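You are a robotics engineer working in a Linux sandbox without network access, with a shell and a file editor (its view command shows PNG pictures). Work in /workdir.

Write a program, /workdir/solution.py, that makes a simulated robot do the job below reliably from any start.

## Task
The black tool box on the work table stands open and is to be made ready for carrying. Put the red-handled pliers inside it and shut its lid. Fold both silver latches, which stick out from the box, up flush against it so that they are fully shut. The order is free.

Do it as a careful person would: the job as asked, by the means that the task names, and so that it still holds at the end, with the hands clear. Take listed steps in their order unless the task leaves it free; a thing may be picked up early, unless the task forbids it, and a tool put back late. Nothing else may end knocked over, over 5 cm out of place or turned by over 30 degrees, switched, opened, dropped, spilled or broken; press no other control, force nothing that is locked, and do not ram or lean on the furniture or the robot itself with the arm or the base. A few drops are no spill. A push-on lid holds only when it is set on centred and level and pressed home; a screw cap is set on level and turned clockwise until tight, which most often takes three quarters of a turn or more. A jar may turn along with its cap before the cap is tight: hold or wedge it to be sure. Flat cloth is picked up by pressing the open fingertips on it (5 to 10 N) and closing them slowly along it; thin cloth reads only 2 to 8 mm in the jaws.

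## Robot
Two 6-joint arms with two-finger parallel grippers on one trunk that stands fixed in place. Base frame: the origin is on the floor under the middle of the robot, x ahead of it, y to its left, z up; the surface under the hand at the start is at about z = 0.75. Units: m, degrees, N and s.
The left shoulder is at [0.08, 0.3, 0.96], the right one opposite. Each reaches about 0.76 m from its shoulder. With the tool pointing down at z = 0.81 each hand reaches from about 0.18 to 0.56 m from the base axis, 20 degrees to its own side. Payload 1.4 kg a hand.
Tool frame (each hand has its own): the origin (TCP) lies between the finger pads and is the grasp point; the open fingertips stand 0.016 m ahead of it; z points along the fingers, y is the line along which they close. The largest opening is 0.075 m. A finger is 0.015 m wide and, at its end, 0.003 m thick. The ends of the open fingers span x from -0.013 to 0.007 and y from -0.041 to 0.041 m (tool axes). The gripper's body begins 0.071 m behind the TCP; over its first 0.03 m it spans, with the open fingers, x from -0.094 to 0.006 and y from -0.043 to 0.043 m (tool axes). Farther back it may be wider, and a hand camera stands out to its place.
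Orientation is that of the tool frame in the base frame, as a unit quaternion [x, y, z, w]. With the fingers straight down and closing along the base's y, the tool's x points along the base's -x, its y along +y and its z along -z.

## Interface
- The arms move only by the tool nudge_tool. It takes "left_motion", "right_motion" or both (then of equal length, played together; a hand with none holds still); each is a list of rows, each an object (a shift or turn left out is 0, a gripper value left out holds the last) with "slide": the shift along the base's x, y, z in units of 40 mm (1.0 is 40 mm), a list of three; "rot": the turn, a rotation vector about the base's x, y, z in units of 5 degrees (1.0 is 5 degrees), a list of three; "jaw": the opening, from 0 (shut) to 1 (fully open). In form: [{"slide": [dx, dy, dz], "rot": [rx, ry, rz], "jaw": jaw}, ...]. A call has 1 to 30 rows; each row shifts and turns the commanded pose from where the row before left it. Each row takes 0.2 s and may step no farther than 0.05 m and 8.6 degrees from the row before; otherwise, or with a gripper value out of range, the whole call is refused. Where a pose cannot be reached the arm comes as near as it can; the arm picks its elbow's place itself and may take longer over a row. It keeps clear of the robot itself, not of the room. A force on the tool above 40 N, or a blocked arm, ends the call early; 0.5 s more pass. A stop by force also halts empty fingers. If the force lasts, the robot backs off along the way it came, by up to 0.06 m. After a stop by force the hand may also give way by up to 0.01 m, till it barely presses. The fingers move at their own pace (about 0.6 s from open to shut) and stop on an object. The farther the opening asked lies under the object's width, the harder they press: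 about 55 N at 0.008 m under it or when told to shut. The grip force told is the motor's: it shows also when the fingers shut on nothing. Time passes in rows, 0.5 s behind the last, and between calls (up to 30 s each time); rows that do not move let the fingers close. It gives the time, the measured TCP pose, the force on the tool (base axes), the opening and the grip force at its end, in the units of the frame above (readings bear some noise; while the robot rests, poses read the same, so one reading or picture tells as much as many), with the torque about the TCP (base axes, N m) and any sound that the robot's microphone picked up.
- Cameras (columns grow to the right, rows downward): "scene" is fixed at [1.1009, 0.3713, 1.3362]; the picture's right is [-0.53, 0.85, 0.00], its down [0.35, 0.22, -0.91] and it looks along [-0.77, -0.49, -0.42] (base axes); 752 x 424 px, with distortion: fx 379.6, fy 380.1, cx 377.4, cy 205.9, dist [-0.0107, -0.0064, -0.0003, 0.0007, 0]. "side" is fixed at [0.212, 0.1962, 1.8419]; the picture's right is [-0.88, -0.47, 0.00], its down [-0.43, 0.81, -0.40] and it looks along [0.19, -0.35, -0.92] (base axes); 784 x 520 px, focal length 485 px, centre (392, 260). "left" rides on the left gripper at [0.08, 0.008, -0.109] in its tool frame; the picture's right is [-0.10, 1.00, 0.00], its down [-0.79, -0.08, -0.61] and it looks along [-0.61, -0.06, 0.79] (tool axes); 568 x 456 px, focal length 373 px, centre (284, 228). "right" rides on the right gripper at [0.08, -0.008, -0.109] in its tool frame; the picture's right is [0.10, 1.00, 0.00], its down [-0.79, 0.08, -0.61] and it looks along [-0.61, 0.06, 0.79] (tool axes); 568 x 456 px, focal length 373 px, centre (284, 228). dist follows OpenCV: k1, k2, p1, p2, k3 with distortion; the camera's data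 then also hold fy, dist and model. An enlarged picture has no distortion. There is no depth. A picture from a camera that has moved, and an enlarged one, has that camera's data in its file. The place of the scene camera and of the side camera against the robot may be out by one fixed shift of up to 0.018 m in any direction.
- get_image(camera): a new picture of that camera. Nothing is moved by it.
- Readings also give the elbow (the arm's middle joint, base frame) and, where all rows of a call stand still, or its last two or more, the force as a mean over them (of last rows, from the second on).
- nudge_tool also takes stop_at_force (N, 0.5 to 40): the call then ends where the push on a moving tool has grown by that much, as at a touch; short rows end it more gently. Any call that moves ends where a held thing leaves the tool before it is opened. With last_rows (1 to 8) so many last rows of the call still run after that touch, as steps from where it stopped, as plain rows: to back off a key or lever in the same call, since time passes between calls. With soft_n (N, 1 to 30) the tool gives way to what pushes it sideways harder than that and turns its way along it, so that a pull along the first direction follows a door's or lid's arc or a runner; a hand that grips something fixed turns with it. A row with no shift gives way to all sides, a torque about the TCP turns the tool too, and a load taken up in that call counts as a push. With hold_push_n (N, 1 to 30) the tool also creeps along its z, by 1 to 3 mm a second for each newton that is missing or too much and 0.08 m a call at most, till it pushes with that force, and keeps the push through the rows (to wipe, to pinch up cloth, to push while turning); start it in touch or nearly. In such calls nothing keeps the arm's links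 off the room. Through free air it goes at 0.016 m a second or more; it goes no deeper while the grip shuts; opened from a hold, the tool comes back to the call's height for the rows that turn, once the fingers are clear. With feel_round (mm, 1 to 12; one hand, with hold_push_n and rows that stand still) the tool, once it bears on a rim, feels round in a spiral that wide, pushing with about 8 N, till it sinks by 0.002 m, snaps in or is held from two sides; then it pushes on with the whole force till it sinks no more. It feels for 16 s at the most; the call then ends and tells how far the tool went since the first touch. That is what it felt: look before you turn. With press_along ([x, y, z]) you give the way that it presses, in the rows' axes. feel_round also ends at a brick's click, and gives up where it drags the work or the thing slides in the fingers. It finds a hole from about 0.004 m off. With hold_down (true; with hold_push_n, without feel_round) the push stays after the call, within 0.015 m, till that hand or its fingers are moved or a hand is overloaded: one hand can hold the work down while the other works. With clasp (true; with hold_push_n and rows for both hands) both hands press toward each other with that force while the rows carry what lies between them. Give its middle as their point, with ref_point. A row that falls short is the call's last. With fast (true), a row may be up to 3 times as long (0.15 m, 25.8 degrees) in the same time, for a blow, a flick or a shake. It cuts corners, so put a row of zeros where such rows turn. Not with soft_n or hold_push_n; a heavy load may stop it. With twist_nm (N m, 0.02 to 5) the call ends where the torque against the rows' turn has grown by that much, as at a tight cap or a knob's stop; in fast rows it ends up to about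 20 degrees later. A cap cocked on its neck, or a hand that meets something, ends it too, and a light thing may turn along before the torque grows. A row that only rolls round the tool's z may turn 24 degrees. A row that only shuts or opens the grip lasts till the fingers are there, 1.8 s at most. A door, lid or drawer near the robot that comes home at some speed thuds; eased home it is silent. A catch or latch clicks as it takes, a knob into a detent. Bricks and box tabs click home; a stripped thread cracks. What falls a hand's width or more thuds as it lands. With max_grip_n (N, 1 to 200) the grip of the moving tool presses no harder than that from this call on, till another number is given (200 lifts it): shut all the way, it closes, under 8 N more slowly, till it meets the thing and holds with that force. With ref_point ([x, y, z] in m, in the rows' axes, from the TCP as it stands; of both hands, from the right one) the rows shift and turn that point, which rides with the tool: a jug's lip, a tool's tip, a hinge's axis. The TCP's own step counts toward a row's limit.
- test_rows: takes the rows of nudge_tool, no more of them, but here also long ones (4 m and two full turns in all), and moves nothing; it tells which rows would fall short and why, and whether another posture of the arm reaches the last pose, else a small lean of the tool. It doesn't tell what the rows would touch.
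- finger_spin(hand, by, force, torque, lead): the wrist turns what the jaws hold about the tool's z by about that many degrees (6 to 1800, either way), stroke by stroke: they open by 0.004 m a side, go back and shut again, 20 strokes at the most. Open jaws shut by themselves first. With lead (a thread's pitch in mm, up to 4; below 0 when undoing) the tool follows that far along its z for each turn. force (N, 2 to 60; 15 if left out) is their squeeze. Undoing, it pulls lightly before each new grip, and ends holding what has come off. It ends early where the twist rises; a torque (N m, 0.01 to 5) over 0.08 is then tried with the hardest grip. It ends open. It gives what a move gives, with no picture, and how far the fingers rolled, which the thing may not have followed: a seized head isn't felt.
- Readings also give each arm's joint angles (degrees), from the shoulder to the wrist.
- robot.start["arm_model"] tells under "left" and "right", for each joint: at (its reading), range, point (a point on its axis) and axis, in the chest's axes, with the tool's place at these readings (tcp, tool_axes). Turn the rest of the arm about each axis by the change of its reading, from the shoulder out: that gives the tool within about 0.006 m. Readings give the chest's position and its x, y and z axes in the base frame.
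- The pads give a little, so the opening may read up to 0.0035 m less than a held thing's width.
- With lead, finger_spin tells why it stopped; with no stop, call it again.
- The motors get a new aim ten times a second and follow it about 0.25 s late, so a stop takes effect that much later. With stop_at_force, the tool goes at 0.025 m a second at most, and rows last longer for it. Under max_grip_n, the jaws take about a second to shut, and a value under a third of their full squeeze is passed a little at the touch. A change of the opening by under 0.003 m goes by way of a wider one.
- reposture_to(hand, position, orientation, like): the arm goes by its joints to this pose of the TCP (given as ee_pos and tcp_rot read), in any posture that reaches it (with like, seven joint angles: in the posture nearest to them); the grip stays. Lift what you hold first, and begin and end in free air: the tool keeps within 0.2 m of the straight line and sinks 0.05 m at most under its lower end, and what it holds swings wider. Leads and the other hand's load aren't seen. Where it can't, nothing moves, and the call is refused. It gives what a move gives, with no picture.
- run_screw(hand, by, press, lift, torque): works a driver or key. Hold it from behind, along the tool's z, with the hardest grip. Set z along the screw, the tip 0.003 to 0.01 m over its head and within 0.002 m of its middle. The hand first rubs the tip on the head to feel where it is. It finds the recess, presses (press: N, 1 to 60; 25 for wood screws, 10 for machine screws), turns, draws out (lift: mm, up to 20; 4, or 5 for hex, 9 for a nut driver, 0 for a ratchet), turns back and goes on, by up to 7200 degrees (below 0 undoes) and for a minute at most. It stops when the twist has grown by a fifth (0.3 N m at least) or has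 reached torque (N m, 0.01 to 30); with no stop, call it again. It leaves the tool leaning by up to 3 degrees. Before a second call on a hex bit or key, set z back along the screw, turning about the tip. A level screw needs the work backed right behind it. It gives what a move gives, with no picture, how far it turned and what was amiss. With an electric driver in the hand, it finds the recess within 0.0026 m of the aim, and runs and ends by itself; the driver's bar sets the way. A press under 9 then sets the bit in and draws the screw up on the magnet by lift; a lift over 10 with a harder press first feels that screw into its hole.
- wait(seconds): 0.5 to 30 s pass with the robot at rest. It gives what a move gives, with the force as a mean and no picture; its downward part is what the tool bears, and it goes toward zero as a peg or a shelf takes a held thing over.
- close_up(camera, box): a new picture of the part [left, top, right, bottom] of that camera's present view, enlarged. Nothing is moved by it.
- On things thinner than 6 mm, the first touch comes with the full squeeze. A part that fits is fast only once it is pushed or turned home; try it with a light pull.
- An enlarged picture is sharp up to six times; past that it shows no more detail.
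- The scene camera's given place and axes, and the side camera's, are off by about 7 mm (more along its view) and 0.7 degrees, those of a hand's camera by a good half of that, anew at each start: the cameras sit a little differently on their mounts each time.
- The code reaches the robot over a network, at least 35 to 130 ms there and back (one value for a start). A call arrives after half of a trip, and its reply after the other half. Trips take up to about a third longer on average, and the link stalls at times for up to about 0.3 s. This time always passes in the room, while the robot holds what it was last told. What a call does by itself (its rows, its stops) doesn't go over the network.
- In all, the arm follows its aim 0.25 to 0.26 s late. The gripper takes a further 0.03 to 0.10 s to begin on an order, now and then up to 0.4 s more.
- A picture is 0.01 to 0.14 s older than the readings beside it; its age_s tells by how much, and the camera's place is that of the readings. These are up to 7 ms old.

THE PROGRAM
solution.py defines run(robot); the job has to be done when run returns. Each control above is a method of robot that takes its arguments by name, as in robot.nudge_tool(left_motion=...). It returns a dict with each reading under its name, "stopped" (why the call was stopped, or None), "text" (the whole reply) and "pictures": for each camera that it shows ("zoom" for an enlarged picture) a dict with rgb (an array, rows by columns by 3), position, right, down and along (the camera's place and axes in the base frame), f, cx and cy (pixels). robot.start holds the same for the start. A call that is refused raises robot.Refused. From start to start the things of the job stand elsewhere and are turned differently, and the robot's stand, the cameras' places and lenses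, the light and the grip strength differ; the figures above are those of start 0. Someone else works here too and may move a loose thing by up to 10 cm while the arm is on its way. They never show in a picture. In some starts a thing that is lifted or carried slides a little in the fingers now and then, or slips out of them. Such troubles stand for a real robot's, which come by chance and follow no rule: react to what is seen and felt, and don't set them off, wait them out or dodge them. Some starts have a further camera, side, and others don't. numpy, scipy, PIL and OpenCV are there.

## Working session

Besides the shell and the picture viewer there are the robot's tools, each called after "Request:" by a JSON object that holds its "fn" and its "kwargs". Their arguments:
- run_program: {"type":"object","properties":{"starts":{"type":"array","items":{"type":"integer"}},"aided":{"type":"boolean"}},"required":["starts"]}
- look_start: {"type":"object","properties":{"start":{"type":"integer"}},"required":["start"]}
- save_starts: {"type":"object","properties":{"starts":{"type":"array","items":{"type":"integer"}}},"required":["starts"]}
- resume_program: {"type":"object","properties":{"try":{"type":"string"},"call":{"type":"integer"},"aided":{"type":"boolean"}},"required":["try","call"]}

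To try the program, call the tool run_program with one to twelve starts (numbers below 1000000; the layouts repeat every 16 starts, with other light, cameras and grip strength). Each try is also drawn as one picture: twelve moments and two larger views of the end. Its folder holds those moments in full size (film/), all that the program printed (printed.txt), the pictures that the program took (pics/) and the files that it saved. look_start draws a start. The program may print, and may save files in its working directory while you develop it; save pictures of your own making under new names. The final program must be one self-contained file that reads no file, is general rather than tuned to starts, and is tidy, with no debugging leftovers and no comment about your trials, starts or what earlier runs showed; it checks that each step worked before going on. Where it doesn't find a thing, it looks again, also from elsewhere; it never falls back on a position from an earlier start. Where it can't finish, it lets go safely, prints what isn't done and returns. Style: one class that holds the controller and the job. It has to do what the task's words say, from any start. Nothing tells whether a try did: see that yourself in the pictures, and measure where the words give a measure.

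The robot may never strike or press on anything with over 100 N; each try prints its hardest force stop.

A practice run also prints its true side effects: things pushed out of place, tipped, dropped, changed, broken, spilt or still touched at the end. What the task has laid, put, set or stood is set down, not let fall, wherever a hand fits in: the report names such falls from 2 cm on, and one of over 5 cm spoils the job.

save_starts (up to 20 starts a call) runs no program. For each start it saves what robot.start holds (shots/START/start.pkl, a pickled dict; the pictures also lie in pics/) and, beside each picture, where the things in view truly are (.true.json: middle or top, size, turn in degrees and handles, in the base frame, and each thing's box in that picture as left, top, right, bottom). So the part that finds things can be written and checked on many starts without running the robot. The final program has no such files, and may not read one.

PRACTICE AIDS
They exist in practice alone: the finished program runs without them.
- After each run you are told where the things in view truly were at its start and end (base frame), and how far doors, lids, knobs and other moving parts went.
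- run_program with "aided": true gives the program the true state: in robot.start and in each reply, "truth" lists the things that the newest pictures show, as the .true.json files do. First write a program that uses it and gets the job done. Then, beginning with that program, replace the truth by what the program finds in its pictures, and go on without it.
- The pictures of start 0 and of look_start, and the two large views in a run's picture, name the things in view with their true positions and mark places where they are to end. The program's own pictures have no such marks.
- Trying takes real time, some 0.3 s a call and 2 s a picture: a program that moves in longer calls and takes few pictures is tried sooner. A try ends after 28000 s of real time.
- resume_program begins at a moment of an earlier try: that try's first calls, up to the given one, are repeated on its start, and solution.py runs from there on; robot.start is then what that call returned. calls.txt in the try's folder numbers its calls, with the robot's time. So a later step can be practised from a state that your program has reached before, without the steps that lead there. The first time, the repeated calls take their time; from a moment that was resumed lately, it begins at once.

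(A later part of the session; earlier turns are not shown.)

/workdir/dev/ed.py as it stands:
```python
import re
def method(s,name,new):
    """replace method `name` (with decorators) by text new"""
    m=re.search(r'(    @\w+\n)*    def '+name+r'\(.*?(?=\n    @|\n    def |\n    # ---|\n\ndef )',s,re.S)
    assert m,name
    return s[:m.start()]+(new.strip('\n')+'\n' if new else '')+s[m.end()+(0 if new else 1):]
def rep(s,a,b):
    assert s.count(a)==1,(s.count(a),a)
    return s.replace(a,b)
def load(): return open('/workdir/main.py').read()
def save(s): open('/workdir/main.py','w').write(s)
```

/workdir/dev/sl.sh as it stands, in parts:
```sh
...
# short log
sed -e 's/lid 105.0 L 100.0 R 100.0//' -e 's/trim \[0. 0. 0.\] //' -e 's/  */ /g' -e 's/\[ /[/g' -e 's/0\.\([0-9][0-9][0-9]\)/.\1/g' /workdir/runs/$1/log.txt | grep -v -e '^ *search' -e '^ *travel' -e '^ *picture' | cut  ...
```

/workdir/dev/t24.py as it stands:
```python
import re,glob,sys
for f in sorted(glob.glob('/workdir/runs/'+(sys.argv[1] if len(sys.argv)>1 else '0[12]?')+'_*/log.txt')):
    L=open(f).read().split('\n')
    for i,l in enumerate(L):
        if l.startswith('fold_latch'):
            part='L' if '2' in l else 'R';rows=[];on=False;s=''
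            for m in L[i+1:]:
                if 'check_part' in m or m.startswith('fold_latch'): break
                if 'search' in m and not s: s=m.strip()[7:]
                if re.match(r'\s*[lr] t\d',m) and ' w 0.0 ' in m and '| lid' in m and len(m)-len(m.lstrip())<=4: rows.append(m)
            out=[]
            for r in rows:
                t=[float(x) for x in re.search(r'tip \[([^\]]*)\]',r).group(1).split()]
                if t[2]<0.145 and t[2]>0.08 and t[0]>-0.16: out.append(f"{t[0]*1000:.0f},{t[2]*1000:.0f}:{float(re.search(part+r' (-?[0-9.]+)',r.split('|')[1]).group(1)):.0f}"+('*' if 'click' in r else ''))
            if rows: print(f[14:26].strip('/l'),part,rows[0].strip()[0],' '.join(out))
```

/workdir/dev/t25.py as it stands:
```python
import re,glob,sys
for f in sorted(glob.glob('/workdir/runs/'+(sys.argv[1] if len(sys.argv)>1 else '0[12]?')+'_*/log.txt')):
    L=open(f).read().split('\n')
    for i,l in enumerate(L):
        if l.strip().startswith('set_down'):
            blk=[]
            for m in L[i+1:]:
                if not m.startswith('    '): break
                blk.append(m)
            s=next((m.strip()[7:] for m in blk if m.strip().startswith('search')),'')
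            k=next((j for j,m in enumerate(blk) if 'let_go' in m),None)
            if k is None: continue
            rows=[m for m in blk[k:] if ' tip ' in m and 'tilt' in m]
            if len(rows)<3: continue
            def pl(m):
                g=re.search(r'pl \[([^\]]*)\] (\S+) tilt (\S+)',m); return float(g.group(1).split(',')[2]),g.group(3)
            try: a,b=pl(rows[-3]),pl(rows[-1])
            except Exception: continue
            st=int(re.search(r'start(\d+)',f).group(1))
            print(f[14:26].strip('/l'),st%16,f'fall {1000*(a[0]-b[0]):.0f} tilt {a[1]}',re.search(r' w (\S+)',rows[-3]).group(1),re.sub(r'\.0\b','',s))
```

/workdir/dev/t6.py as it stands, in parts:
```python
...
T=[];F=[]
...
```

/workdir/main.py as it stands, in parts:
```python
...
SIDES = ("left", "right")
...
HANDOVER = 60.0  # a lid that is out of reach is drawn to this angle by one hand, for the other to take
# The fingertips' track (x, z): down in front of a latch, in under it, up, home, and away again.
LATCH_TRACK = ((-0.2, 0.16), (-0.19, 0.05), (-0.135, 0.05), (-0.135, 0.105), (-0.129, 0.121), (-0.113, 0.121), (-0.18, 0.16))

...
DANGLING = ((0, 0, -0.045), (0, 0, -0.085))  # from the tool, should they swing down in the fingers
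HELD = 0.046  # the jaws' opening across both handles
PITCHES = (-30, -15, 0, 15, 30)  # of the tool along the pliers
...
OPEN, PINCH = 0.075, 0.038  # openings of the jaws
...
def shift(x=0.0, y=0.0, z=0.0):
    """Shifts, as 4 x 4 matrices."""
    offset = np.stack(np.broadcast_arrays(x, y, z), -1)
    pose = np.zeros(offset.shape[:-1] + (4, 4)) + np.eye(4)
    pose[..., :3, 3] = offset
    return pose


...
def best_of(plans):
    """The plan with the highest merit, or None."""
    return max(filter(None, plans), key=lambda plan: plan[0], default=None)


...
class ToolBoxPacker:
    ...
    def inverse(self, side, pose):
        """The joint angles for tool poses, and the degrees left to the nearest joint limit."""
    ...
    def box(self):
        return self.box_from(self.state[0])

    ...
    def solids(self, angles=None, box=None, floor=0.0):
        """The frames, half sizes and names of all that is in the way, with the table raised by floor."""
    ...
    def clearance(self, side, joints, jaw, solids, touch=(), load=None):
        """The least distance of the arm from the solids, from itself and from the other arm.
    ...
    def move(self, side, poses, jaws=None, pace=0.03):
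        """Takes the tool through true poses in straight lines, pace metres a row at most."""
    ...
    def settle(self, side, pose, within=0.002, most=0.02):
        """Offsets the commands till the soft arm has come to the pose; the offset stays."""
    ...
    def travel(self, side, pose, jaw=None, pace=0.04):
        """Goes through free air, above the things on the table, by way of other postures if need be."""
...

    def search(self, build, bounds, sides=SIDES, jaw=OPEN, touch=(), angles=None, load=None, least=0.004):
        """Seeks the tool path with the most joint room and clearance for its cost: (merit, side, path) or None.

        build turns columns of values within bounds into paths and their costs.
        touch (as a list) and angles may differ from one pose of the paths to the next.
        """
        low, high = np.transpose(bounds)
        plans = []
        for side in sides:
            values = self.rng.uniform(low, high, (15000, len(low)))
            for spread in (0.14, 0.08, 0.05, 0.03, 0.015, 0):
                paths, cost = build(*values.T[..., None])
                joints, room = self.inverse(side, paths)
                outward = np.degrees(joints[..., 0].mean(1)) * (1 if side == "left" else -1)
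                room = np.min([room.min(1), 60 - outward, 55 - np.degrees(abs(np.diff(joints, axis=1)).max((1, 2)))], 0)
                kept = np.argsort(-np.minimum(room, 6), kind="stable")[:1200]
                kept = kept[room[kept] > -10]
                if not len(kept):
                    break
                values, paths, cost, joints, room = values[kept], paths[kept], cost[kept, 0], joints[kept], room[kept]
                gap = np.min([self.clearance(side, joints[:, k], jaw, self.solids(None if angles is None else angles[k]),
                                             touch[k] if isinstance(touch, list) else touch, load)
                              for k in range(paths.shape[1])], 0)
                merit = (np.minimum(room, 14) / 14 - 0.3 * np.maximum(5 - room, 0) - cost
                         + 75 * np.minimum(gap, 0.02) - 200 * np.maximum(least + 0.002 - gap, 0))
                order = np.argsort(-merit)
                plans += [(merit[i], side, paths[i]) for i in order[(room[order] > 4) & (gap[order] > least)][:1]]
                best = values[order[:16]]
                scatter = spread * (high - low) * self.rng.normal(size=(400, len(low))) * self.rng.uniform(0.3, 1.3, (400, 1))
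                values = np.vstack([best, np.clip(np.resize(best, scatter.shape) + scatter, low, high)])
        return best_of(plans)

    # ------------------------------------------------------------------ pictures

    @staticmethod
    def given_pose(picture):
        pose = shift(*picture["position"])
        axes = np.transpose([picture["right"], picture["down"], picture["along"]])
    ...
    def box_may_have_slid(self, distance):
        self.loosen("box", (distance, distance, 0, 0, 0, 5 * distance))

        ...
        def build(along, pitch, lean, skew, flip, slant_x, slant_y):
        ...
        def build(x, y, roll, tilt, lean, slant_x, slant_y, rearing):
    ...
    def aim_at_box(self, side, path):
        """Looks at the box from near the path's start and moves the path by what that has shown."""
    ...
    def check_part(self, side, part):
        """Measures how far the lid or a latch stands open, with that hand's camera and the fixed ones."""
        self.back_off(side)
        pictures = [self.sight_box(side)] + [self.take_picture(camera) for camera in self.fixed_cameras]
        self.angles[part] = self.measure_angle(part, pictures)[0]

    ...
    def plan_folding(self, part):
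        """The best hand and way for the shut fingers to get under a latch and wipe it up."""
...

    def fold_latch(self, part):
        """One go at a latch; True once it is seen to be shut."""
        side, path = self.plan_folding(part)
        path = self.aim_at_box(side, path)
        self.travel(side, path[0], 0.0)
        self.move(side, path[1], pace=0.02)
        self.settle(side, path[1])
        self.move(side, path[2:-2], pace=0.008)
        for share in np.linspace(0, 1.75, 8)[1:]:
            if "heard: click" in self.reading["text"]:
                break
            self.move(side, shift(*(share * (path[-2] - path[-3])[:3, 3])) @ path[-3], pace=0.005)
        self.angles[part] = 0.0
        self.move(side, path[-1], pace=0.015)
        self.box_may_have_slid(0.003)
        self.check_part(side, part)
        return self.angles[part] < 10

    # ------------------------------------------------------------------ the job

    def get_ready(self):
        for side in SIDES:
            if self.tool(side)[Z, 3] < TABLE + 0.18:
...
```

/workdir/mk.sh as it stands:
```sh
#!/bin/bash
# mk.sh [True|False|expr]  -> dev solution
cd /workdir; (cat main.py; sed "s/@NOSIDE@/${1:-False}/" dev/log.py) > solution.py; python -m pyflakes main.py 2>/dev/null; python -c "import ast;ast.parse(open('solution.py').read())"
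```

```bash
cd /workdir/dev && cat > e20.py <<'EOF'
from ed import *
s=load()
s=method(s,'search','''
    def search(self, build, bounds, sides=SIDES, jaw=OPEN, touch=(), angles=None, load=None, least=0.004):
        """Breeds the tool path with the most joint room and clearance for its cost: (merit, side, path) or None.

        build turns columns of values within bounds into paths and their costs.
        touch (as a list) and angles may differ from one pose of the paths to the next.
        """
        low, high = np.transpose(bounds)
        plans = []
        for side in sides:
            values = self.rng.uniform(low, high, (15000, len(low)))
            parents, merits = values[:0], np.zeros(0)
            for generation in range(16):
                paths, cost = build(*values.T[..., None])
                joints, room = self.inverse(side, paths)
                outward = np.degrees(joints[..., 0].mean(1)) * (1 if side == "left" else -1)
                room = np.min([room.min(1), 60 - outward, 55 - np.degrees(abs(np.diff(joints, axis=1)).max((1, 2)))], 0)
                merit = np.minimum(room, 14) / 14 - 0.3 * np.maximum(5 - room, 0) - cost[:, 0] + 1.5
                if generation:
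                    kept = np.flatnonzero(merit > merits[-1])[:200]
                elif room.max() > -10:
                    kept = np.argsort(-np.minimum(room, 6), kind="stable")[:1200]
                else:
                    break
                gap = np.min([self.clearance(side, joints[kept, k], jaw, self.solids(None if angles is None else angles[k]),
                                             touch[k] if isinstance(touch, list) else touch, load)
                              for k in range(paths.shape[1])], 0)
                merit[kept] -= 75 * np.maximum(0.02 - gap, 0) + 200 * np.maximum(least + 0.002 - gap, 0)
                plans += [(merit[i], side, paths[i]) for i in kept[(room[kept] > 4) & (gap > least)]]
                parents, merits = np.vstack([parents, values[kept]]), np.r_[merits, merit[kept]]
                fittest = np.argsort(-merits)[:20]
                parents, merits = parents[fittest], merits[fittest]
                a, b, c = self.rng.choice(parents, (3, 800))
                scatter = 0.1 * 0.75**generation * (high - low) * self.rng.normal(size=a.shape)
                values = np.clip(a + self.rng.uniform(0, 0.8, (len(a), 1)) * (b - c) + scatter, low, high)
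        return best_of(plans)
''')
s=rep(s,'HELD = 0.046','HELD = 0.05')
s=method(s,'fold_latch','''
    def fold_latch(self, part):
        """One go at a latch, pushed on till it clicks; True once it is seen to be shut."""
        side, path = self.plan_folding(part)
        path = self.aim_at_box(side, path)
        self.travel(side, path[0], 0.0)
        self.move(side, path[1], pace=0.02)
        self.settle(side, path[1])
        pushes = [shift(*(depth * self.box[:3, X])) @ path[-2] for depth in np.linspace(0.004, 0.032, 8)]
        for leg in (path[2:-1], *pushes):
            self.move(side, leg, pace=0.008)
            clicked = "click" in self.reading["text"]
            if clicked:
                break
        self.angles[part] = 0.0
        self.move(side, path[-1], pace=0.015)
        self.box_may_have_slid(0.003)
        self.check_part(side, part)
        if self.angles[part] < (20 if clicked else 6):
            self.angles[part] = 0.0
        return self.angles[part] == 0
''')
s=rep(s,'''# The fingertips' track (x, z): down in front of a latch, in under it, up, home, and away again.
LATCH_TRACK = ((-0.2, 0.16), (-0.19, 0.05), (-0.135, 0.05), (-0.135, 0.105), (-0.129, 0.121), (-0.113, 0.121), (-0.18, 0.16))''',
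'''# The fingertips' track (x, z): down in front of a latch, in under it, up, home, and away again.
LATCH_TRACK = ((-0.2, 0.16), (-0.19, 0.05), (-0.135, 0.05), (-0.135, 0.105), (-0.129, 0.121), (-0.113, 0.121), (-0.18, 0.16))''')
s=rep(s,'''@ path[-2] for depth in np.linspace(0.004, 0.032, 8)]
        for leg in (path[2:-1], *pushes):''','''@ path[-3] for depth in np.linspace(0.004, 0.032, 8)]
        for leg in (path[2:-2], *pushes):''')
save(s)
EOF
python e20.py && cd .. && ./mk.sh False && grep -h "click" runs/024_start220/calls.txt | head -3; sed -n 900,1052p main.py
```

```text
            picture = self.take_picture(side)
            if self.observe(picture):
                return picture
            self.box_may_have_slid(0.005)
            self.find_box()
        raise RuntimeError(f"the {side} hand's camera does not find the box")

    # ------------------------------------------------------------------ finding the pliers

    @staticmethod
    def half_pattern(x, y):
        """Weights over the plane of the pliers' left half: for red on its handle, for steel, and for neither around."""
        def beside(line):
            along, across = np.transpose(line)
            offset = y - np.interp(x, along, across)
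            return np.hypot(x - np.clip(x, along[0], along[-1]), offset), offset * x < 0

        off_handle, (off_steel, outside) = beside(HANDLE)[0], beside(STEEL)
        red = 1.0 * (off_handle < 0.006) - 0.55 * ((off_handle > 0.009) & (off_handle < 0.019))
        steel = 0.6 * (off_steel < 0.004) - 0.55 * ((off_steel > 0.008) & (off_steel < 0.016) & outside & (abs(x) > 0.014))
        return np.float32(red), np.float32(steel)

    def plane_view(self, picture, plane, x, y):
        """Redness, brightness and visibility of points (x, y) on a plane."""
        camera = self.camera_pose(picture)
        points = place(plane, np.stack([x.ravel(), y.ravel(), 0 * x.ravel()], 1)).reshape(*x.shape, 3)
        pixels, framed = self.project(picture, place(inv(camera), points))
        coarse = points[::3, ::3]
        free = self.unblocked(coarse.reshape(-1, 3), camera[:3, 3], self.solids(), self.robot_balls())
        free = np.kron(free.reshape(coarse.shape[:2]), np.ones((3, 3), bool))[:x.shape[0], :x.shape[1]]
        r, g, b = cv2.remap(np.float32(picture["rgb"]), np.float32(pixels), None, cv2.INTER_LINEAR).transpose(2, 0, 1)
        saturation = (r - np.maximum(g, b)) / (np.minimum(r, 160) + 15)  # overexposed handles look pink
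        red = np.clip((saturation - 0.15) / 0.2, 0, 1) * np.clip(3 - 10 * (g - b) / (r + 15), 0, 1)
        return np.float32([red, np.clip((np.minimum(g, b) - 60) / 70, 0, 1), free]) * framed

    def match_pliers(self, picture, plane, half):
        """The best matches for the pliers on a plane, within half (x, y) of its origin."""
        cell = 0.003 if max(half) > 0.2 else 0.002
        x, y = np.meshgrid(*(np.arange(-h - 0.14, h + 0.14, cell) for h in half))
        maps = self.plane_view(picture, plane, x, y)
        a, b = np.meshgrid(*[np.arange(-round(0.146 / cell), round(0.146 / cell) + 1) * cell] * 2)
        left, right = np.zeros((2, 60) + x.shape, np.float32)
        for step, heading in enumerate(np.radians(np.arange(0, 360, 6))):
            along, across = a * np.cos(heading) + b * np.sin(heading), b * np.cos(heading) - a * np.sin(heading)
            for responses, sign in ((left, 1), (right, -1)):
                for image, weights in zip(maps, self.half_pattern(along, sign * across)):
                    responses[step] += cv2.filter2D(image, -1, weights, borderType=cv2.BORDER_CONSTANT)
        best = np.max([(np.roll(left, spread, 0) + right).max(0) for spread in range(7)], 0)
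        matches = []
        for _ in range(3):
            i = np.unravel_index(np.argmax(best), best.shape)
            best[np.hypot(x - x[i], y - y[i]) < 0.05] = -np.inf
            totals = [np.roll(left[:, i[0], i[1]], spread) + right[:, i[0], i[1]] for spread in range(7)]
            spread, step = np.unravel_index(np.argmax(totals), (7, 60))
            guess = 1000 * x[i], 1000 * y[i], 6 * step - 3 * spread, 6 * spread
            matches.append(self.refine_match(maps, (x[0, 0], y[0, 0]), cell, guess).moved(plane))
        return matches

    def refine_match(self, maps, corner, cell, guess):
        """Refines a guess (x and y in mm, heading, spread) on the maps of a plane, and scores it; 1 is a full match."""
        x, y = np.meshgrid(np.arange(-0.146, 0.054, 0.0015), np.arange(-0.03, 0.042, 0.0015))
        weights = np.array(self.half_pattern(x, y))
        used = weights.any(0)
        half, weights = np.c_[x[used], y[used]], np.tile(weights[:, used], 2)
        soft = [cv2.GaussianBlur(image, (0, 0), 0.0016 / cell) for image in maps[:2]]

        def pliers(values):
            return Pliers(shift(values[0] / 1000, values[1] / 1000) @ turn(Z, values[2]), np.clip(values[3], 0, 40))

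        def sample(images, values):
            cells = (pliers(values).points(half)[:, :2] - corner) / cell
            return np.array([map_coordinates(image, cells.T[::-1], order=1) for image in images])

        best = minimize(lambda values: -(sample(soft, values) * weights).sum(), guess, method="Nelder-Mead",
                        options={"initial_simplex": guess + 3 * np.eye(5, 4), "xatol": 0.2, "fatol": 1}).x
        red, bright, free = sample(maps, best)
        shown, whole = (np.maximum(red, free) * np.maximum(weights, 0)).sum(), np.maximum(weights, 0).sum()
        score = (red @ weights[0] + bright @ weights[1]) / max(shown, 0.4 * whole)
        return pliers(best)._replace(score=score, shown=shown / whole)

    def spot_pliers(self, picture, near=None, raised=0.0):
        """The best match for the pliers on the table or in the box, anywhere or near where they were."""
        middle, half = ((0.42, 0.0), (0.3, 0.55)) if near is None else (near.middle[:2], (0.11, 0.11))
        matches = self.match_pliers(picture, shift(*middle, self.table + PLIERS_MIDDLE + raised), half)
        if near is None or any(map(self.in_box, [near, *matches])):
            inside = self.match_pliers(picture, self.box @ shift(z=PLIERS_MIDDLE), (0.01, 0.1))
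            matches = [match for match in matches if not self.in_box(match)] + inside
        heading = np.zeros(3) if near is None else near.pose[:3, X]
        return max(matches, key=lambda match: match.score * np.sqrt(match.shown) + 0.06 * match.pose[:3, X] @ heading)

    def in_box(self, pliers):
        """Whether the pliers lie between the box's walls."""
        return bool((abs(place(inv(self.box), pliers.points())[:, :2]) < (DEPTH + 0.01, LENGTH + 0.01)).all())

    def inspect_pliers(self, side, pliers, before=None):
        """Looks from close by for the pliers that are thought to lie there; returns them or None."""
        x, y = grid(np.linspace(-0.14, 0.06, 9), (-0.04, -0.02, 0.02, 0.04))
        for _ in range(3):
            near = None if before is None else self.inverse(side, before)[0]
            points = place(pliers.pose, np.hstack([x, y, 0 * x]))
            self.travel(side, self.viewpoint(side, points, np.arange(len(x)), near, from_above=True))
            picture = self.take_picture(side)
            self.observe(picture)
            seen = self.spot_pliers(picture, pliers)
            if not seen.likely:
                return None
            if seen.sure or seen.score > 0.68 and seen.shown > 0.4 and norm(seen.middle - pliers.middle) < 0.02:
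                return seen
            pliers, before = seen, None
        return None

    def survey(self):
        """Yields pictures of the table and the box's floor: first the fixed cameras', then the hands'."""
        for side in SIDES:
            self.park(side)
        for camera in self.fixed_cameras:
            yield self.take_picture(camera)
        x, y = grid(np.arange(0.12, 0.7, 0.035), np.arange(-0.55, 0.56, 0.035))
        points = np.hstack([x, y, 0 * x + self.table + 0.02])
        distance = {side: norm((points - self.shoulder[side])[:, :2], axis=1) for side in SIDES}
        unseen = np.ones(len(points), bool)
        for _ in range(10):
            wanted = {side: unseen & (distance[side] < 0.55) & (distance[side] < distance[other(side)] + 0.1) for side in SIDES}
            side = max(reversed(SIDES), key=lambda side: wanted[side].sum())
            if wanted[side].sum() < 6:
                return
            self.park(other(side))
            self.travel(side, self.viewpoint(side, points[wanted[side]], np.arange(wanted[side].sum())))
            picture = self.take_picture(side)
            self.observe(picture)
            eye = self.camera_pose(picture)
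            framed = self.project(picture, place(inv(eye), points) * (1.1, 1.1, 1))[1]
            unseen &= ~(framed & self.unblocked(points, eye[:3, 3], self.solids(), self.robot_balls()))
            yield picture

    def nearer_hand(self, pliers):
        return min(SIDES, key=lambda side: norm((pliers.middle - self.shoulder[side])[:2]))

    def find_pliers(self):
        """Finds the pliers, where they were last or else anywhere, and makes sure of them from close by."""
        def guesses():
            if self.pliers:
                yield self.pliers
            yield from (match for match in map(self.spot_pliers, self.survey()) if match.likely)

        for guess in guesses():
            side, stowed = self.nearer_hand(guess), self.in_box(guess)
            if stowed or norm((guess.middle - self.shoulder[side])[:2]) < 0.65:
                self.park(other(side))
                self.pliers = self.inspect_pliers(side, guess) or (guess if stowed and guess.sure else None)
                if self.pliers:
                    return
        raise RuntimeError("the pliers were not found")
```

```bash
cd /workdir && ./mk.sh True && cat dev/sum.sh
```

```text
#!/bin/bash
cd /workdir; for r in runs/$1_*; do echo "${r#runs/} lid: $(grep -o '| lid [-0-9.]*' $r/log.txt | awk '{print $3}' | uniq | tr '\n' ' ') thud $(grep -c thud $r/log.txt) click $(grep -c click $r/log.txt) maxF $(grep -o 'F \[[^]]*\]' $r/log.txt | tr -d 'F[],' | awk '{m=sqrt($1*$1+$2*$2+$3*$3); if(m>M)M=m} END{printf "%.0f", M}') tugs $(grep -c '^ *tug' $r/log.txt) nofit $(grep -c 'observe .* None' $r/log.txt) minq $(grep -o ' q 0\.[0-9]*' $r/log.txt | sort | head -1)"; done
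```

Request:
{"fn": "run_program", "kwargs": {"starts": [220,224,225,226,227,228,229,230], "aided": true}}

```text
start 220: the program ran to its end; ended at 275 s after 121 calls; force stops 0; side effects: none; picture: runs/025_start220/film.png
truly, at the start (base frame, m): pliers middle [0.534, -0.234, 0.758], turned 90.0 degrees; tool box top [0.591, 0.139, 0.76], turned -90.0 degrees; tool box lid middle [0.767, 0.133, 0.975], turned to 105.0 degrees (shut 0.0, open 105.0); left catch middle [0.462, 0.247, 0.841], turned to 100.0 degrees (shut 0.0, open 100.0); right catch middle [0.463, 0.027, 0.835], turned to 100.0 degrees (shut 0.0, open 100.0); tool box middle [0.59, 0.137, 0.82], turned -90.0 degrees; screw middle [0.736, -0.126, 0.821], turned -90.0 degrees; cross-head screwdriver middle [0.766, 0.05, 0.764], turned -95.0 degrees
truly, at the end (base frame, m): pliers middle [0.634, 0.097, 0.768], turned 104.0 degrees; tool box top [0.591, 0.138, 0.76], turned -90.0 degrees; tool box lid middle [0.584, 0.135, 0.921], turned to -0.0 degrees (shut 0.0, open 105.0); left catch middle [0.47, 0.245, 0.872], turned to 0.1 degrees (shut 0.0, open 100.0); right catch middle [0.472, 0.025, 0.869], turned to 0.0 degrees (shut 0.0, open 100.0)
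truly, parts that move: tool box lid turns from 0 (shut) to 105 (open) degrees: 105 at the start, -0 to 105 on the way, -0 at the end; left catch turns from 0 (shut) to 100 (open) degrees: 100 at the start, 0.1 to 100 on the way, 0.1 at the end; right catch turns from 0 (shut) to 100 (open) degrees: 100 at the start, 0 to 100 on the way, 0 at the end
Done: the pliers are in the box, and its lid and both latches are shut.
t 275.4 cpu 82

start 224: the program ran to its end; ended at 351 s after 149 calls; force stops 0; side effects: none; picture: runs/025_start224/film.png
truly, at the start (base frame, m): pliers middle [0.251, -0.132, 0.758], turned -123.0 degrees; tool box top [0.587, -0.036, 0.76], turned -135.0 degrees; tool box lid middle [0.707, -0.165, 0.975], turned to 105.0 degrees (shut 0.0, open 105.0); left catch middle [0.572, 0.13, 0.841], turned to 100.0 degrees (shut 0.0, open 100.0); right catch middle [0.417, -0.025, 0.835], turned to 100.0 degrees (shut 0.0, open 100.0); screw middle [0.502, -0.327, 0.821], turned -135.0 degrees; screw middle [0.587, -0.422, 0.821], turned -135.0 degrees; screw middle [0.684, -0.295, 0.766], turned -90.0 degrees; chair seat middle [0.502, -0.598, 0.79], turned -135.0 degrees; washer middle [0.703, -0.286, 0.763], turned -75.0 degrees; screw middle [0.708, -0.287, 0.767], turned 75.0 degrees; screw middle [0.71, -0.266, 0.766], turned 48.0 degrees; tool box middle [0.585, -0.037, 0.82], turned -135.0 degrees; washer middle [0.696, -0.389, 0.751], turned -135.0 degrees; screw middle [0.717, -0.335, 0.766], turned -109.0 degrees; screw middle [0.715, -0.278, 0.766], turned -104.0 degrees
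truly, at the end (base frame, m): pliers middle [0.548, -0.056, 0.766], turned -153.0 degrees; tool box top [0.582, -0.041, 0.76], turned -133.0 degrees; tool box lid middle [0.575, -0.037, 0.92], turned to -0.0 degrees (shut 0.0, open 105.0); left catch middle [0.569, 0.121, 0.871], turned to 0.1 degrees (shut 0.0, open 100.0); right catch middle [0.418, -0.039, 0.868], turned to 0.0 degrees (shut 0.0, open 100.0); screw middle [0.502, -0.327, 0.821], turned -135.0 degrees; chair seat middle [0.502, -0.598, 0.79], turned -135.0 degrees; screw middle [0.587, -0.422, 0.821], turned -135.0 degrees; flat screwdriver middle [0.301, -0.785, 0.764], turned -39.0 degrees
truly, parts that move: tool box lid turns from 0 (shut) to 105 (open) degrees: 105 at the start, -0 to 105 on the way, -0 at the end; left catch turns from 0 (shut) to 100 (open) degrees: 100 at the start, 0.1 to 100 on the way, 0.1 at the end; right catch turns from 0 (shut) to 100 (open) degrees: 100 at the start, -0 to 100 on the way, 0 at the end
Trying again: the pliers have moved.
Done: the pliers are in the box, and its lid and both latches are shut.
t 350.8 cpu 132

start 225: the program ran to its end; ended at 253 s after 102 calls; force stops 0; side effects: none; picture: runs/025_start225/film.png
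truly, at the start (base frame, m): pliers middle [0.251, -0.137, 0.758], turned -113.0 degrees; tool box top [0.587, 0.034, 0.76], turned -135.0 degrees; tool box lid middle [0.707, -0.095, 0.975], turned to 105.0 degrees (shut 0.0, open 105.0); left catch middle [0.572, 0.201, 0.841], turned to 100.0 degrees (shut 0.0, open 100.0); right catch middle [0.417, 0.045, 0.835], turned to 100.0 degrees (shut 0.0, open 100.0); screw middle [0.502, -0.256, 0.821], turned -135.0 degrees; chair seat middle [0.502, -0.527, 0.79], turned -135.0 degrees; screw middle [0.678, -0.227, 0.769], turned 156.0 degrees; screw middle [0.684, -0.224, 0.766], turned -90.0 degrees; screw middle [0.696, -0.232, 0.771], turned -19.0 degrees; screw middle [0.705, -0.241, 0.77], turned -131.0 degrees; tool box middle [0.585, 0.033, 0.82], turned -135.0 degrees; washer middle [0.703, -0.216, 0.763], turned -75.0 degrees; screw middle [0.708, -0.216, 0.767], turned 75.0 degrees; screw middle [0.714, -0.235, 0.771], turned -158.0 degrees; screw middle [0.723, -0.26, 0.769], turned 87.0 degrees
truly, at the end (base frame, m): pliers middle [0.595, 0.004, 0.768], turned -113.0 degrees; tool box top [0.587, 0.034, 0.76], turned -135.0 degrees; tool box lid middle [0.58, 0.037, 0.921], turned to -0.0 degrees (shut 0.0, open 105.0); left catch middle [0.577, 0.195, 0.872], turned to 0.1 degrees (shut 0.0, open 100.0); right catch middle [0.423, 0.039, 0.869], turned to 0.0 degrees (shut 0.0, open 100.0); chair seat middle [0.502, -0.527, 0.79], turned -135.0 degrees; flat screwdriver middle [0.301, -0.714, 0.764], turned -39.0 degrees; screw middle [0.502, -0.256, 0.821], turned -135.0 degrees; screw middle [0.587, -0.351, 0.821], turned -135.0 degrees; tension knob middle [0.124, -0.815, 0.846], turned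 to 720.0 degrees (shut 0.0, open 2160.0); gas lift column middle [0.185, -0.869, 1.078], slid to 0.1 (shut 0.0, open 0.1)
truly, parts that move: tool box lid turns from 0 (shut) to 105 (open) degrees: 105 at the start, -0 to 105 on the way, -0 at the end; left catch turns from 0 (shut) to 100 (open) degrees: 100 at the start, 0.1 to 100 on the way, 0.1 at the end; right catch turns from 0 (shut) to 100 (open) degrees: 100 at the start, 0 to 100 on the way, 0 at the end; tension knob turns from 0 (shut) to 2160 (open) degrees: 720 at the start, 720 to 720 on the way, 720 at the end; gas lift column slides from 0 (shut) to 100 (open) mm: 100 at the start, 100 to 100 on the way, 100 at the end
Done: the pliers are in the box, and its lid and both latches are shut.
t 252.7 cpu 88

start 226: the program ran to its end; ended at 357 s after 176 calls; force stops 1, the hardest at 40 N; side effects: none; picture: runs/025_start226/film.png
truly, at the start (base frame, m): pliers middle [0.334, -0.149, 0.758], turned -129.0 degrees; tool box top [0.622, 0.07, 0.76], turned -135.0 degrees; tool box lid middle [0.742, -0.059, 0.975], turned to 105.0 degrees (shut 0.0, open 105.0); left catch middle [0.607, 0.236, 0.841], turned to 100.0 degrees (shut 0.0, open 100.0); right catch middle [0.452, 0.081, 0.835], turned to 100.0 degrees (shut 0.0, open 100.0); screw middle [0.537, -0.221, 0.821], turned -135.0 degrees; chair seat middle [0.538, -0.492, 0.79], turned -135.0 degrees; tool box middle [0.621, 0.069, 0.82], turned -135.0 degrees; washer middle [0.731, -0.283, 0.751], turned -135.0 degrees; screw middle [0.74, -0.206, 0.77], turned -131.0 degrees; screw middle [0.757, -0.247, 0.766], turned -138.0 degrees; screw middle [0.749, -0.2, 0.771], turned -158.0 degrees;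 screw middle [0.758, -0.225, 0.769], turned 87.0 degrees; screw middle [0.772, -0.237, 0.766], turned 21.0 degrees; screw middle [0.765, -0.2, 0.766], turned 86.0 degrees; screw middle [0.779, -0.253, 0.766], turned 165.0 degrees
truly, at the end (base frame, m): pliers middle [0.649, 0.069, 0.768], turned -114.0 degrees; tool box top [0.621, 0.07, 0.76], turned -135.0 degrees; tool box lid middle [0.614, 0.073, 0.921], turned to -0.0 degrees (shut 0.0, open 105.0); left catch middle [0.612, 0.231, 0.872], turned to 0.1 degrees (shut 0.0, open 100.0); right catch middle [0.457, 0.075, 0.869], turned to 0.0 degrees (shut 0.0, open 100.0); chair seat middle [0.538, -0.492, 0.79], turned -135.0 degrees; flat screwdriver middle [0.336, -0.679, 0.764], turned -39.0 degrees; screw middle [0.537, -0.221, 0.821], turned -135.0 degrees; screw middle [0.622, -0.316, 0.821], turned -135.0 degrees
truly, parts that move: tool box lid turns from 0 (shut) to 105 (open) degrees: 105 at the start, -0 to 105 on the way, -0 at the end; left catch turns from 0 (shut) to 100 (open) degrees: 100 at the start, 0.1 to 100 on the way, 0.1 at the end; right catch turns from 0 (shut) to 100 (open) degrees: 100 at the start, 0 to 100 on the way, 0 at the end
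Trying again: right hand: stopped in row 16 (right hand): the held thing left the tool; the commanded pose is now the measured one.
Trying again: right hand: stopped in row 3 (right hand): the force on the tool passed its limit at 40 N (the readings are from after the stop); the commanded pose is now the measured one.
Done: the pliers are in the box, and its lid and both latches are shut.
t 357.3 cpu 123

start 227: the program ran to its end; ended at 354 s after 143 calls; force stops 0; side effects: none; picture: runs/025_start227/film.png
truly, at the start (base frame, m): pliers middle [0.309, -0.246, 0.758], turned -173.0 degrees; tool box top [0.587, -0.036, 0.76], turned -135.0 degrees; tool box lid middle [0.707, -0.165, 0.975], turned to 105.0 degrees (shut 0.0, open 105.0); left catch middle [0.572, 0.13, 0.841], turned to 100.0 degrees (shut 0.0, open 100.0); right catch middle [0.417, -0.025, 0.835], turned to 100.0 degrees (shut 0.0, open 100.0); screw middle [0.502, -0.327, 0.821], turned -135.0 degrees; chair seat middle [0.502, -0.598, 0.79], turned -135.0 degrees; washer middle [0.703, -0.286, 0.763], turned -75.0 degrees; screw middle [0.71, -0.266, 0.766], turned 48.0 degrees; tool box middle [0.585, -0.037, 0.82], turned -135.0 degrees; cross-head screwdriver middle [0.648, -0.223, 0.764], turned -140.0 degrees; screw middle [0.715, -0.278, 0.766], turned -104.0 degrees; screw middle [0.674, -0.51, 0.821], turned -135.0 degrees; screw tray middle [0.736, -0.313, 0.77], turned -135.0 degrees; screw middle [0.766, -0.359, 0.766], turned -41.0 degrees; screw middle [0.766, -0.37, 0.766], turned 123.0 degrees
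truly, at the end (base frame, m): pliers middle [0.556, -0.091, 0.767], turned -105.0 degrees; tool box top [0.582, -0.042, 0.759], turned -133.0 degrees; tool box lid middle [0.575, -0.038, 0.92], turned to -0.0 degrees (shut 0.0, open 105.0); left catch middle [0.568, 0.12, 0.871], turned to 0.1 degrees (shut 0.0, open 100.0); right catch middle [0.418, -0.041, 0.868], turned to 0.0 degrees (shut 0.0, open 100.0); screw middle [0.502, -0.327, 0.821], turned -135.0 degrees; chair seat middle [0.502, -0.598, 0.79], turned -135.0 degrees; screw middle [0.587, -0.422, 0.821], turned -135.0 degrees; flat screwdriver middle [0.301, -0.785, 0.764], turned -39.0 degrees; screw middle [0.674, -0.51, 0.821], turned -135.0 degrees
truly, parts that move: tool box lid turns from 0 (shut) to 105 (open) degrees: 105 at the start, -0 to 105 on the way, -0 at the end; left catch turns from 0 (shut) to 100 (open) degrees: 100 at the start, 0.1 to 100 on the way, 0.1 at the end; right catch turns from 0 (shut) to 100 (open) degrees: 100 at the start, 0 to 100 on the way, 0 at the end
Trying again: the pliers have moved.
Done: the pliers are in the box, and its lid and both latches are shut.
t 354.2 cpu 126

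start 228: the program ran to its end; ended at 248 s after 104 calls; force stops 0; side effects: none; picture: runs/025_start228/film.png
truly, at the start (base frame, m): pliers middle [0.287, -0.126, 0.758], turned -174.0 degrees; tool box top [0.658, 0.034, 0.76], turned -135.0 degrees; tool box lid middle [0.778, -0.095, 0.975], turned to 105.0 degrees (shut 0.0, open 105.0); left catch middle [0.642, 0.201, 0.841], turned to 100.0 degrees (shut 0.0, open 100.0); right catch middle [0.487, 0.045, 0.835], turned to 100.0 degrees (shut 0.0, open 100.0); screw middle [0.573, -0.256, 0.821], turned -135.0 degrees; chair seat middle [0.573, -0.527, 0.79], turned -135.0 degrees; screw middle [0.749, -0.227, 0.769], turned 156.0 degrees; tool box middle [0.656, 0.033, 0.82], turned -135.0 degrees; screw middle [0.767, -0.232, 0.771], turned -19.0 degrees; screw middle [0.776, -0.241, 0.77], turned -131.0 degrees; flat screwdriver middle [0.372, -0.714, 0.764], turned -39.0 degrees; screw middle [0.779, -0.216, 0.767], turned 75.0 degrees; screw middle [0.781, -0.196, 0.766], turned 48.0 degrees; screw middle [0.786, -0.207, 0.766], turned -104.0 degrees; screw tray middle [0.806, -0.242, 0.77], turned -135.0 degrees
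truly, at the end (base frame, m): pliers middle [0.618, -0.01, 0.766], turned 103.0 degrees; tool box top [0.658, 0.033, 0.76], turned -134.0 degrees; tool box lid middle [0.65, 0.036, 0.921], turned to -0.0 degrees (shut 0.0, open 105.0); left catch middle [0.647, 0.194, 0.872], turned to 0.1 degrees (shut 0.0, open 100.0); right catch middle [0.493, 0.036, 0.869], turned to 0.0 degrees (shut 0.0, open 100.0); flat screwdriver middle [0.372, -0.714, 0.764], turned -39.0 degrees; chair seat middle [0.573, -0.527, 0.79], turned -135.0 degrees; screw middle [0.573, -0.256, 0.821], turned -135.0 degrees; tension knob middle [0.195, -0.815, 0.846], turned to 720.0 degrees (shut 0.0, open 2160.0); gas lift column middle [0.256, -0.869, 1.078], slid to 0.1 (shut 0.0, open 0.1); screw middle [0.658, -0.351, 0.821], turned -135.0 degrees; rocking housing middle [0.236, -0.852, 0.809], turned to -0.0 degrees (shut 0.0, open 12.0)
truly, parts that move: tool box lid turns from 0 (shut) to 105 (open) degrees: 105 at the start, -0 to 105 on the way, -0 at the end; left catch turns from 0 (shut) to 100 (open) degrees: 100 at the start, 0.1 to 100 on the way, 0.1 at the end; right catch turns from 0 (shut) to 100 (open) degrees: 100 at the start, 0 to 100 on the way, 0 at the end; tension knob turns from 0 (shut) to 2160 (open) degrees: 720 at the start, 720 to 720 on the way, 720 at the end; gas lift column slides from 0 (shut) to 100 (open) mm: 100 at the start, 100 to 100 on the way, 100 at the end; rocking housing turns from 0 (shut) to 12 (open) degrees: -0 at the start, -0 to -0 on the way, -0 at the end
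Done: the pliers are in the box, and its lid and both latches are shut.
t 247.8 cpu 87

start 229: the program ran to its end; ended at 244 s after 98 calls; force stops 0; side effects: none; picture: runs/025_start229/film.png
truly, at the start (base frame, m): pliers middle [0.298, -0.154, 0.758], turned 14.0 degrees; tool box top [0.622, 0.07, 0.76], turned -135.0 degrees; tool box lid middle [0.742, -0.059, 0.975], turned to 105.0 degrees (shut 0.0, open 105.0); left catch middle [0.607, 0.236, 0.841], turned to 100.0 degrees (shut 0.0, open 100.0); right catch middle [0.452, 0.081, 0.835], turned to 100.0 degrees (shut 0.0, open 100.0); screw middle [0.537, -0.221, 0.821], turned -135.0 degrees; chair seat middle [0.538, -0.492, 0.79], turned -135.0 degrees; tool box middle [0.621, 0.069, 0.82], turned -135.0 degrees; screw middle [0.713, -0.192, 0.769], turned 156.0 degrees; screw middle [0.732, -0.197, 0.771], turned -19.0 degrees; screw middle [0.74, -0.206, 0.77], turned -131.0 degrees; screw middle [0.744, -0.181, 0.767], turned 75.0 degrees; flat screwdriver middle [0.336, -0.679, 0.764], turned -39.0 degrees; screw middle [0.749, -0.2, 0.771], turned -158.0 degrees; screw middle [0.758, -0.225, 0.769], turned 87.0 degrees; screw middle [0.746, -0.16, 0.766], turned 48.0 degrees
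truly, at the end (base frame, m): pliers middle [0.567, 0.008, 0.766], turned -72.0 degrees; tool box top [0.622, 0.069, 0.76], turned -134.0 degrees; tool box lid middle [0.615, 0.072, 0.921], turned to -0.0 degrees (shut 0.0, open 105.0); left catch middle [0.612, 0.23, 0.872], turned to 0.1 degrees (shut 0.0, open 100.0); right catch middle [0.458, 0.073, 0.869], turned to 0.0 degrees (shut 0.0, open 100.0); flat screwdriver middle [0.336, -0.679, 0.764], turned -39.0 degrees; chair seat middle [0.538, -0.492, 0.79], turned -135.0 degrees; tension knob middle [0.159, -0.78, 0.846], turned to 720.0 degrees (shut 0.0, open 2160.0); gas lift column middle [0.221, -0.834, 1.078], slid to 0.1 (shut 0.0, open 0.1); rocking housing middle [0.201, -0.816, 0.809], turned to -0.0 degrees (shut 0.0, open 12.0); screw middle [0.622, -0.316, 0.821], turned -135.0 degrees
truly, parts that move: tool box lid turns from 0 (shut) to 105 (open) degrees: 105 at the start, -0 to 105 on the way, -0 at the end; left catch turns from 0 (shut) to 100 (open) degrees: 100 at the start, 0.1 to 100 on the way, 0.1 at the end; right catch turns from 0 (shut) to 100 (open) degrees: 100 at the start, 0 to 100 on the way, 0 at the end; tension knob turns from 0 (shut) to 2160 (open) degrees: 720 at the start, 720 to 720 on the way, 720 at the end; gas lift column slides from 0 (shut) to 100 (open) mm: 100 at the start, 100 to 100 on the way, 100 at the end; rocking housing turns from 0 (shut) to 12 (open) degrees: -0 at the start, -0 to -0 on the way, -0 at the end
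Done: the pliers are in the box, and its lid and both latches are shut.
t 243.7 cpu 88

start 230: the program ran to its end; ended at 310 s after 137 calls; force stops 0; side effects: none; picture: runs/025_start230/film.png
truly, at the start (base frame, m): pliers middle [0.473, -0.273, 0.758], turned 111.0 degrees; tool box top [0.591, 0.139, 0.76], turned -90.0 degrees; tool box lid middle [0.767, 0.133, 0.975], turned to 105.0 degrees (shut 0.0, open 105.0); left catch middle [0.462, 0.247, 0.841], turned to 100.0 degrees (shut 0.0, open 100.0); right catch middle [0.463, 0.027, 0.835], turned to 100.0 degrees (shut 0.0, open 100.0); tool box middle [0.59, 0.137, 0.82], turned -90.0 degrees; cross-head screwdriver middle [0.766, 0.05, 0.764], turned -95.0 degrees
truly, at the end (base frame, m): pliers middle [0.638, 0.085, 0.768], turned -74.0 degrees; tool box top [0.591, 0.139, 0.76], turned -90.0 degrees; tool box lid middle [0.584, 0.136, 0.921], turned to -0.0 degrees (shut 0.0, open 105.0); left catch middle [0.47, 0.246, 0.872], turned to 0.0 degrees (shut 0.0, open 100.0); right catch middle [0.472, 0.026, 0.869], turned to 0.0 degrees (shut 0.0, open 100.0)
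truly, parts that move: tool box lid turns from 0 (shut) to 105 (open) degrees: 105 at the start, -0 to 105 on the way, -0 at the end; left catch turns from 0 (shut) to 100 (open) degrees: 100 at the start, -0 to 100 on the way, 0 at the end; right catch turns from 0 (shut) to 100 (open) degrees: 100 at the start, 0 to 100 on the way, 0 at the end
Trying again: right hand: a pose is out of reach.
Done: the pliers are in the box, and its lid and both latches are shut.
t 310.3 cpu 95
```

```bash
cd /workdir && dev/sum.sh 025; python dev/t24.py 025; python dev/t25.py 025; grep -n -B14 -A6 "passed its limit" runs/025_start226/log.txt | sed -e 's/  */ /g' -e 's/lid 105.0 L 100.0 R 100.0//' | cut -c1-330 | head -40; grep -n -B3 -A1 "left the tool" runs/025_start226/log.txt | sed -e 's/  */ /g' | cut -c1-400 | head -8
```

```text
025_start220 lid: 105.0 64.1 64.0 59.6 19.8 2.3 -0.0  thud 0 click 2 maxF 14 tugs 0 nofit 2 minq  q 0.66
025_start224 lid: 105.0 40.1 2.8 -0.0  thud 1 click 2 maxF 16 tugs 1 nofit 5 minq  q 0.65
025_start225 lid: 105.0 38.6 2.9 -0.0  thud 0 click 2 maxF 15 tugs 0 nofit 2 minq  q 0.72
025_start226 lid: 105.0 38.9 3.8 -0.0  thud 0 click 2 maxF 19 tugs 0 nofit 7 minq  q 0.70
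025_start227 lid: 105.0 39.8 3.6 -0.0  thud 1 click 2 maxF 17 tugs 1 nofit 5 minq  q 0.71
025_start228 lid: 105.0 38.2 2.8 -0.0  thud 1 click 2 maxF 12 tugs 0 nofit 2 minq  q 0.64
025_start229 lid: 105.0 37.8 2.2 -0.0  thud 1 click 2 maxF 11 tugs 0 nofit 2 minq  q 0.64
025_start230 lid: 105.0 62.4 61.7 61.5 61.4 58.4 20.2 2.4 -0.0  thud 0 click 2 maxF 18 tugs 0 nofit 3 minq  q 0.64
025_start220 R r -130,107:40 -126,111:32 -122,112:25 -119,115:18 -114,119:0*
025_start220 L r -133,106:36 -130,108:29 -121,119:0*
025_start224 R r -132,103:-0*
025_start224 L l -133,107:42 -128,110:33 -124,114:25 -120,117:17 -114,121:0*
025_start225 R l -133,112:33 -129,115:26 -125,118:17 -119,121:0*
025_start225 L l -133,108:41 -128,111:31 -125,114:24 -120,117:17 -116,120:0*
025_start226 R l -132,112:40 -127,115:33 -123,118:26 -119,120:20 -114,122:12 -109,123:0*
025_start226 L l -131,107:49 -127,110:41 -123,112:35 -118,116:24 -115,118:19 -110,121:0*
025_start227 R r -131,107:29 -127,109:20 -122,110:0*
025_start227 L l -132,107:32 -127,110:22 -123,114:12 -117,119:0*
025_start228 R l -134,110:45 -129,114:35 -125,117:24 -120,120:15 -115,124:0*
025_start228 L l -133,105:55 -129,107:47 -126,111:36 -120,115:23 -115,122:0*
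025_start229 R l -133,110:24 -128,113:14 -122,117:0*
025_start229 L l -133,104:40 -129,106:31 -124,110:19 -119,114:0*
025_start230 R r -132,108:29 -128,111:19 -122,115:0*
025_start230 L r -134,95:51 -132,98:41 -126,106:10 -123,109:-0*
025_start220 12 fall 19 tilt 35 0.0514 (2.08, 'right', [[29, 51, 41, 42, -9, 105], [30, 75, 42, 27, -7, 104]])
025_start224 0 fall 0 tilt 1 0.0489 (2.39, 'right', [[25, 37, 54, 54, -1, 1], [26, 68, 44, 51, -0, 1]])
025_start225 1 fall 7 tilt 24 0.0481 (2.23, 'right', [[33, 45, 45, 45, 5, -39], [33, 68, 48, 32, 5, -38]])
025_start226 2 fall 7 tilt 28 0.0487 (2.28, 'right', [[36, 50, 43, 35, 0, -35], [36, 72, 46, 20, 0, -35]])
025_start227 3 fall 4 tilt 12 0.0497 (2.28, 'right', [[27, 43, 43, 66, 1, -46], [27, 67, 46, 51, 1, -46]])
025_start228 4 fall 11 tilt 20 0.0502 (0.94, 'right', [[18, 28, 92, 1, -12, 103], [23, 68, 47, 44, -4, 103]])
025_start229 5 fall 6 tilt 20 0.0506 (1.19, 'right', [[26, 36, 59, 50, -7, 101], [28, 68, 47, 45, -4, 102]])
025_start230 6 fall 11 tilt 41 0.049 (1.67, 'right', [[29, 53, 36, 48, -3, 105], [30, 78, 36, 28, -2, 105]])
180- r t157.7 n4 tip [-0.01 -0.338 0.011] err [ 2. 2. 14.] [ 0.7 -0.4 0.3] trim [ 2. 1. -0.] F [-5.8, -3.9, 15.1] T [-0.17, 0.5, 0.01] w 0.0487 |  box [0.621, 0.069, 0.82] pl [0.376, -0.149, 0.758] -130.0 tilt 1
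181- lift_out ['right']
182- search (2.5, 'right', [[25.0, 16.0, 144.0, -8.0, -12.0, -20.0], [25.0, -8.0, 118.0, 41.0, -12.0, -20.0]])
183- r t163.4 n18 tip [-0.014 -0.338 0.199] err [ -5. -3. -13.] [-1.2 2.4 -0. ] trim [ 2. 1. -0.] F [-0.1, -1.1, -5.9] T [0.07, -0.14, 0.06] w 0.0487 |  box [0.621, 0.069, 0.82] pl [0.36, -0.155, 0.944] -130.0 tilt 3
184- set_down ['right']
185- find_box []
186- picture #15 scene
187- observe scene False q 0.83 n [1864. 1989. 79. 76.] ang [ 0. 105. 91.5 91.9] box [0.591 0.085 0.749] [ 1.6 0.8 -45.8] 
188- search (2.27, 'right', [[38.0, 50.0, 44.0, 33.0, 10.0, -26.0], [38.0, 74.0, 44.0, 20.0, 9.0, -26.0]])
189- travel ['right']
190- r t175.3 n29 tip [ 0.019 -0.009 0.226] err [ -4. -4. -19.] [-1. 3. 0.1] trim [0. 0. 0.] F [-13.3, -11.4, -8.1] T [0.16, -0.03, 0.03] w 0.0487 |  box [0.621, 0.069, 0.82] pl [0.613, 0.043, 0.975] -124.0 tilt 28
191- picture #16 right
192- observe right False q 0.70 n [883. 716. 85. 0.] ang [ 0. 105. 100. 100.] box [0.595 0.087 0.757] [ 1.6 0.8 -45.8] [-0.5 1.9 0. 9.1 -2. -0.7]
193- settle ['right']
194: r t178.5 n3 tip [ 0.017 -0.02 0.193] err [-16. -14. -69.] [-5.6 8.4 0.3] trim [0. 0. 0.] F [-6.4, -6.0, -5.7] T [0.07, -0.03, 0.01] w 0.0487 stopped in row 3 (right hand): the force on the tool passed its limit at 40 N (the readings are from after the stop); the commanded pose is now the measured one ['right hand out of rea
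195: !! right hand: stopped in row 3 (right hand): the force on the tool passed its limit at 40 N (the readings are from after the stop); the commanded pose is now the measured one
196: !! right hand: stopped in row 3 (right hand): the force on the tool passed its limit at 40 N (the readings are from after the stop); the commanded pose is now the measured one
197: !! right hand: stopped in row 3 (right hand): the force on the tool passed its limit at 40 N (the readings are from after the stop); the commanded pose is now the measured one
198-draw_back []
199- back_off ['left']
200- back_off ['right']
201-find_box []
202- picture #17 scene
203- angle lid 105.0 [758, 707, 642, 553, 449, 320, 235, 203, 161, 112, 64, 37, 81, 86, 37, -14, -24, 5, 40, 43, 7, 25, 164, 164, 240, 225, 179, 146, 318, 376, 355, 538, 344, 208, 373, 636, 796, 624, 475, 468, 559, 911, 1091]
91- r t88.0 n4 tip [-0.042 -0.366 0.014] err [2. 1. 9.] [ 0.5 -0.6 0.1] trim [3. 2. 1.] F [-3.3, -2.7, 12.9] T [-0.28, 0.45, 0.0] w 0.049 | lid 105.0 L 100.0 R 100.0 box [0.621, 0.069, 0.82] pl [0.333, -0.148, 0.758] -129.0 tilt 1
92- lift_out ['right']
93- search (2.15, 'right', [[29.0, 11.0, 150.0, -9.0, -10.0, -18.0], [20.0, 9.0, 100.0, 45.0, -14.0, -26.0]])
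94: r t94.6 n19 tip [ 0.017 -0.298 0.153] err [-33. 4. -61.] [ 0.5 -0.1 -0.1] trim [0. 0. 0.] F [0.6, 0.3, 1.3] T [-0.02, -0.02, 0.0] w 0.0 stopped in row 16 (right hand): the held thing left the tool; the commanded pose is now the measured one | lid 105.0 L 100.0 R 100.0 box [0.621, 0.069, 0.82] pl [0.378, -0.152, 0.758] -130.0 tilt 1
95: !! right hand: stopped in row 16 (right hand): the held thing left the tool; the commanded pose is now the measured one
96: !! right hand: stopped in row 16 (right hand): the held thing left the tool; the commanded pose is now the measured one
97: !! right hand: stopped in row 16 (right hand): the held thing left the tool; the commanded pose is now the measured one
98-draw_back []
```

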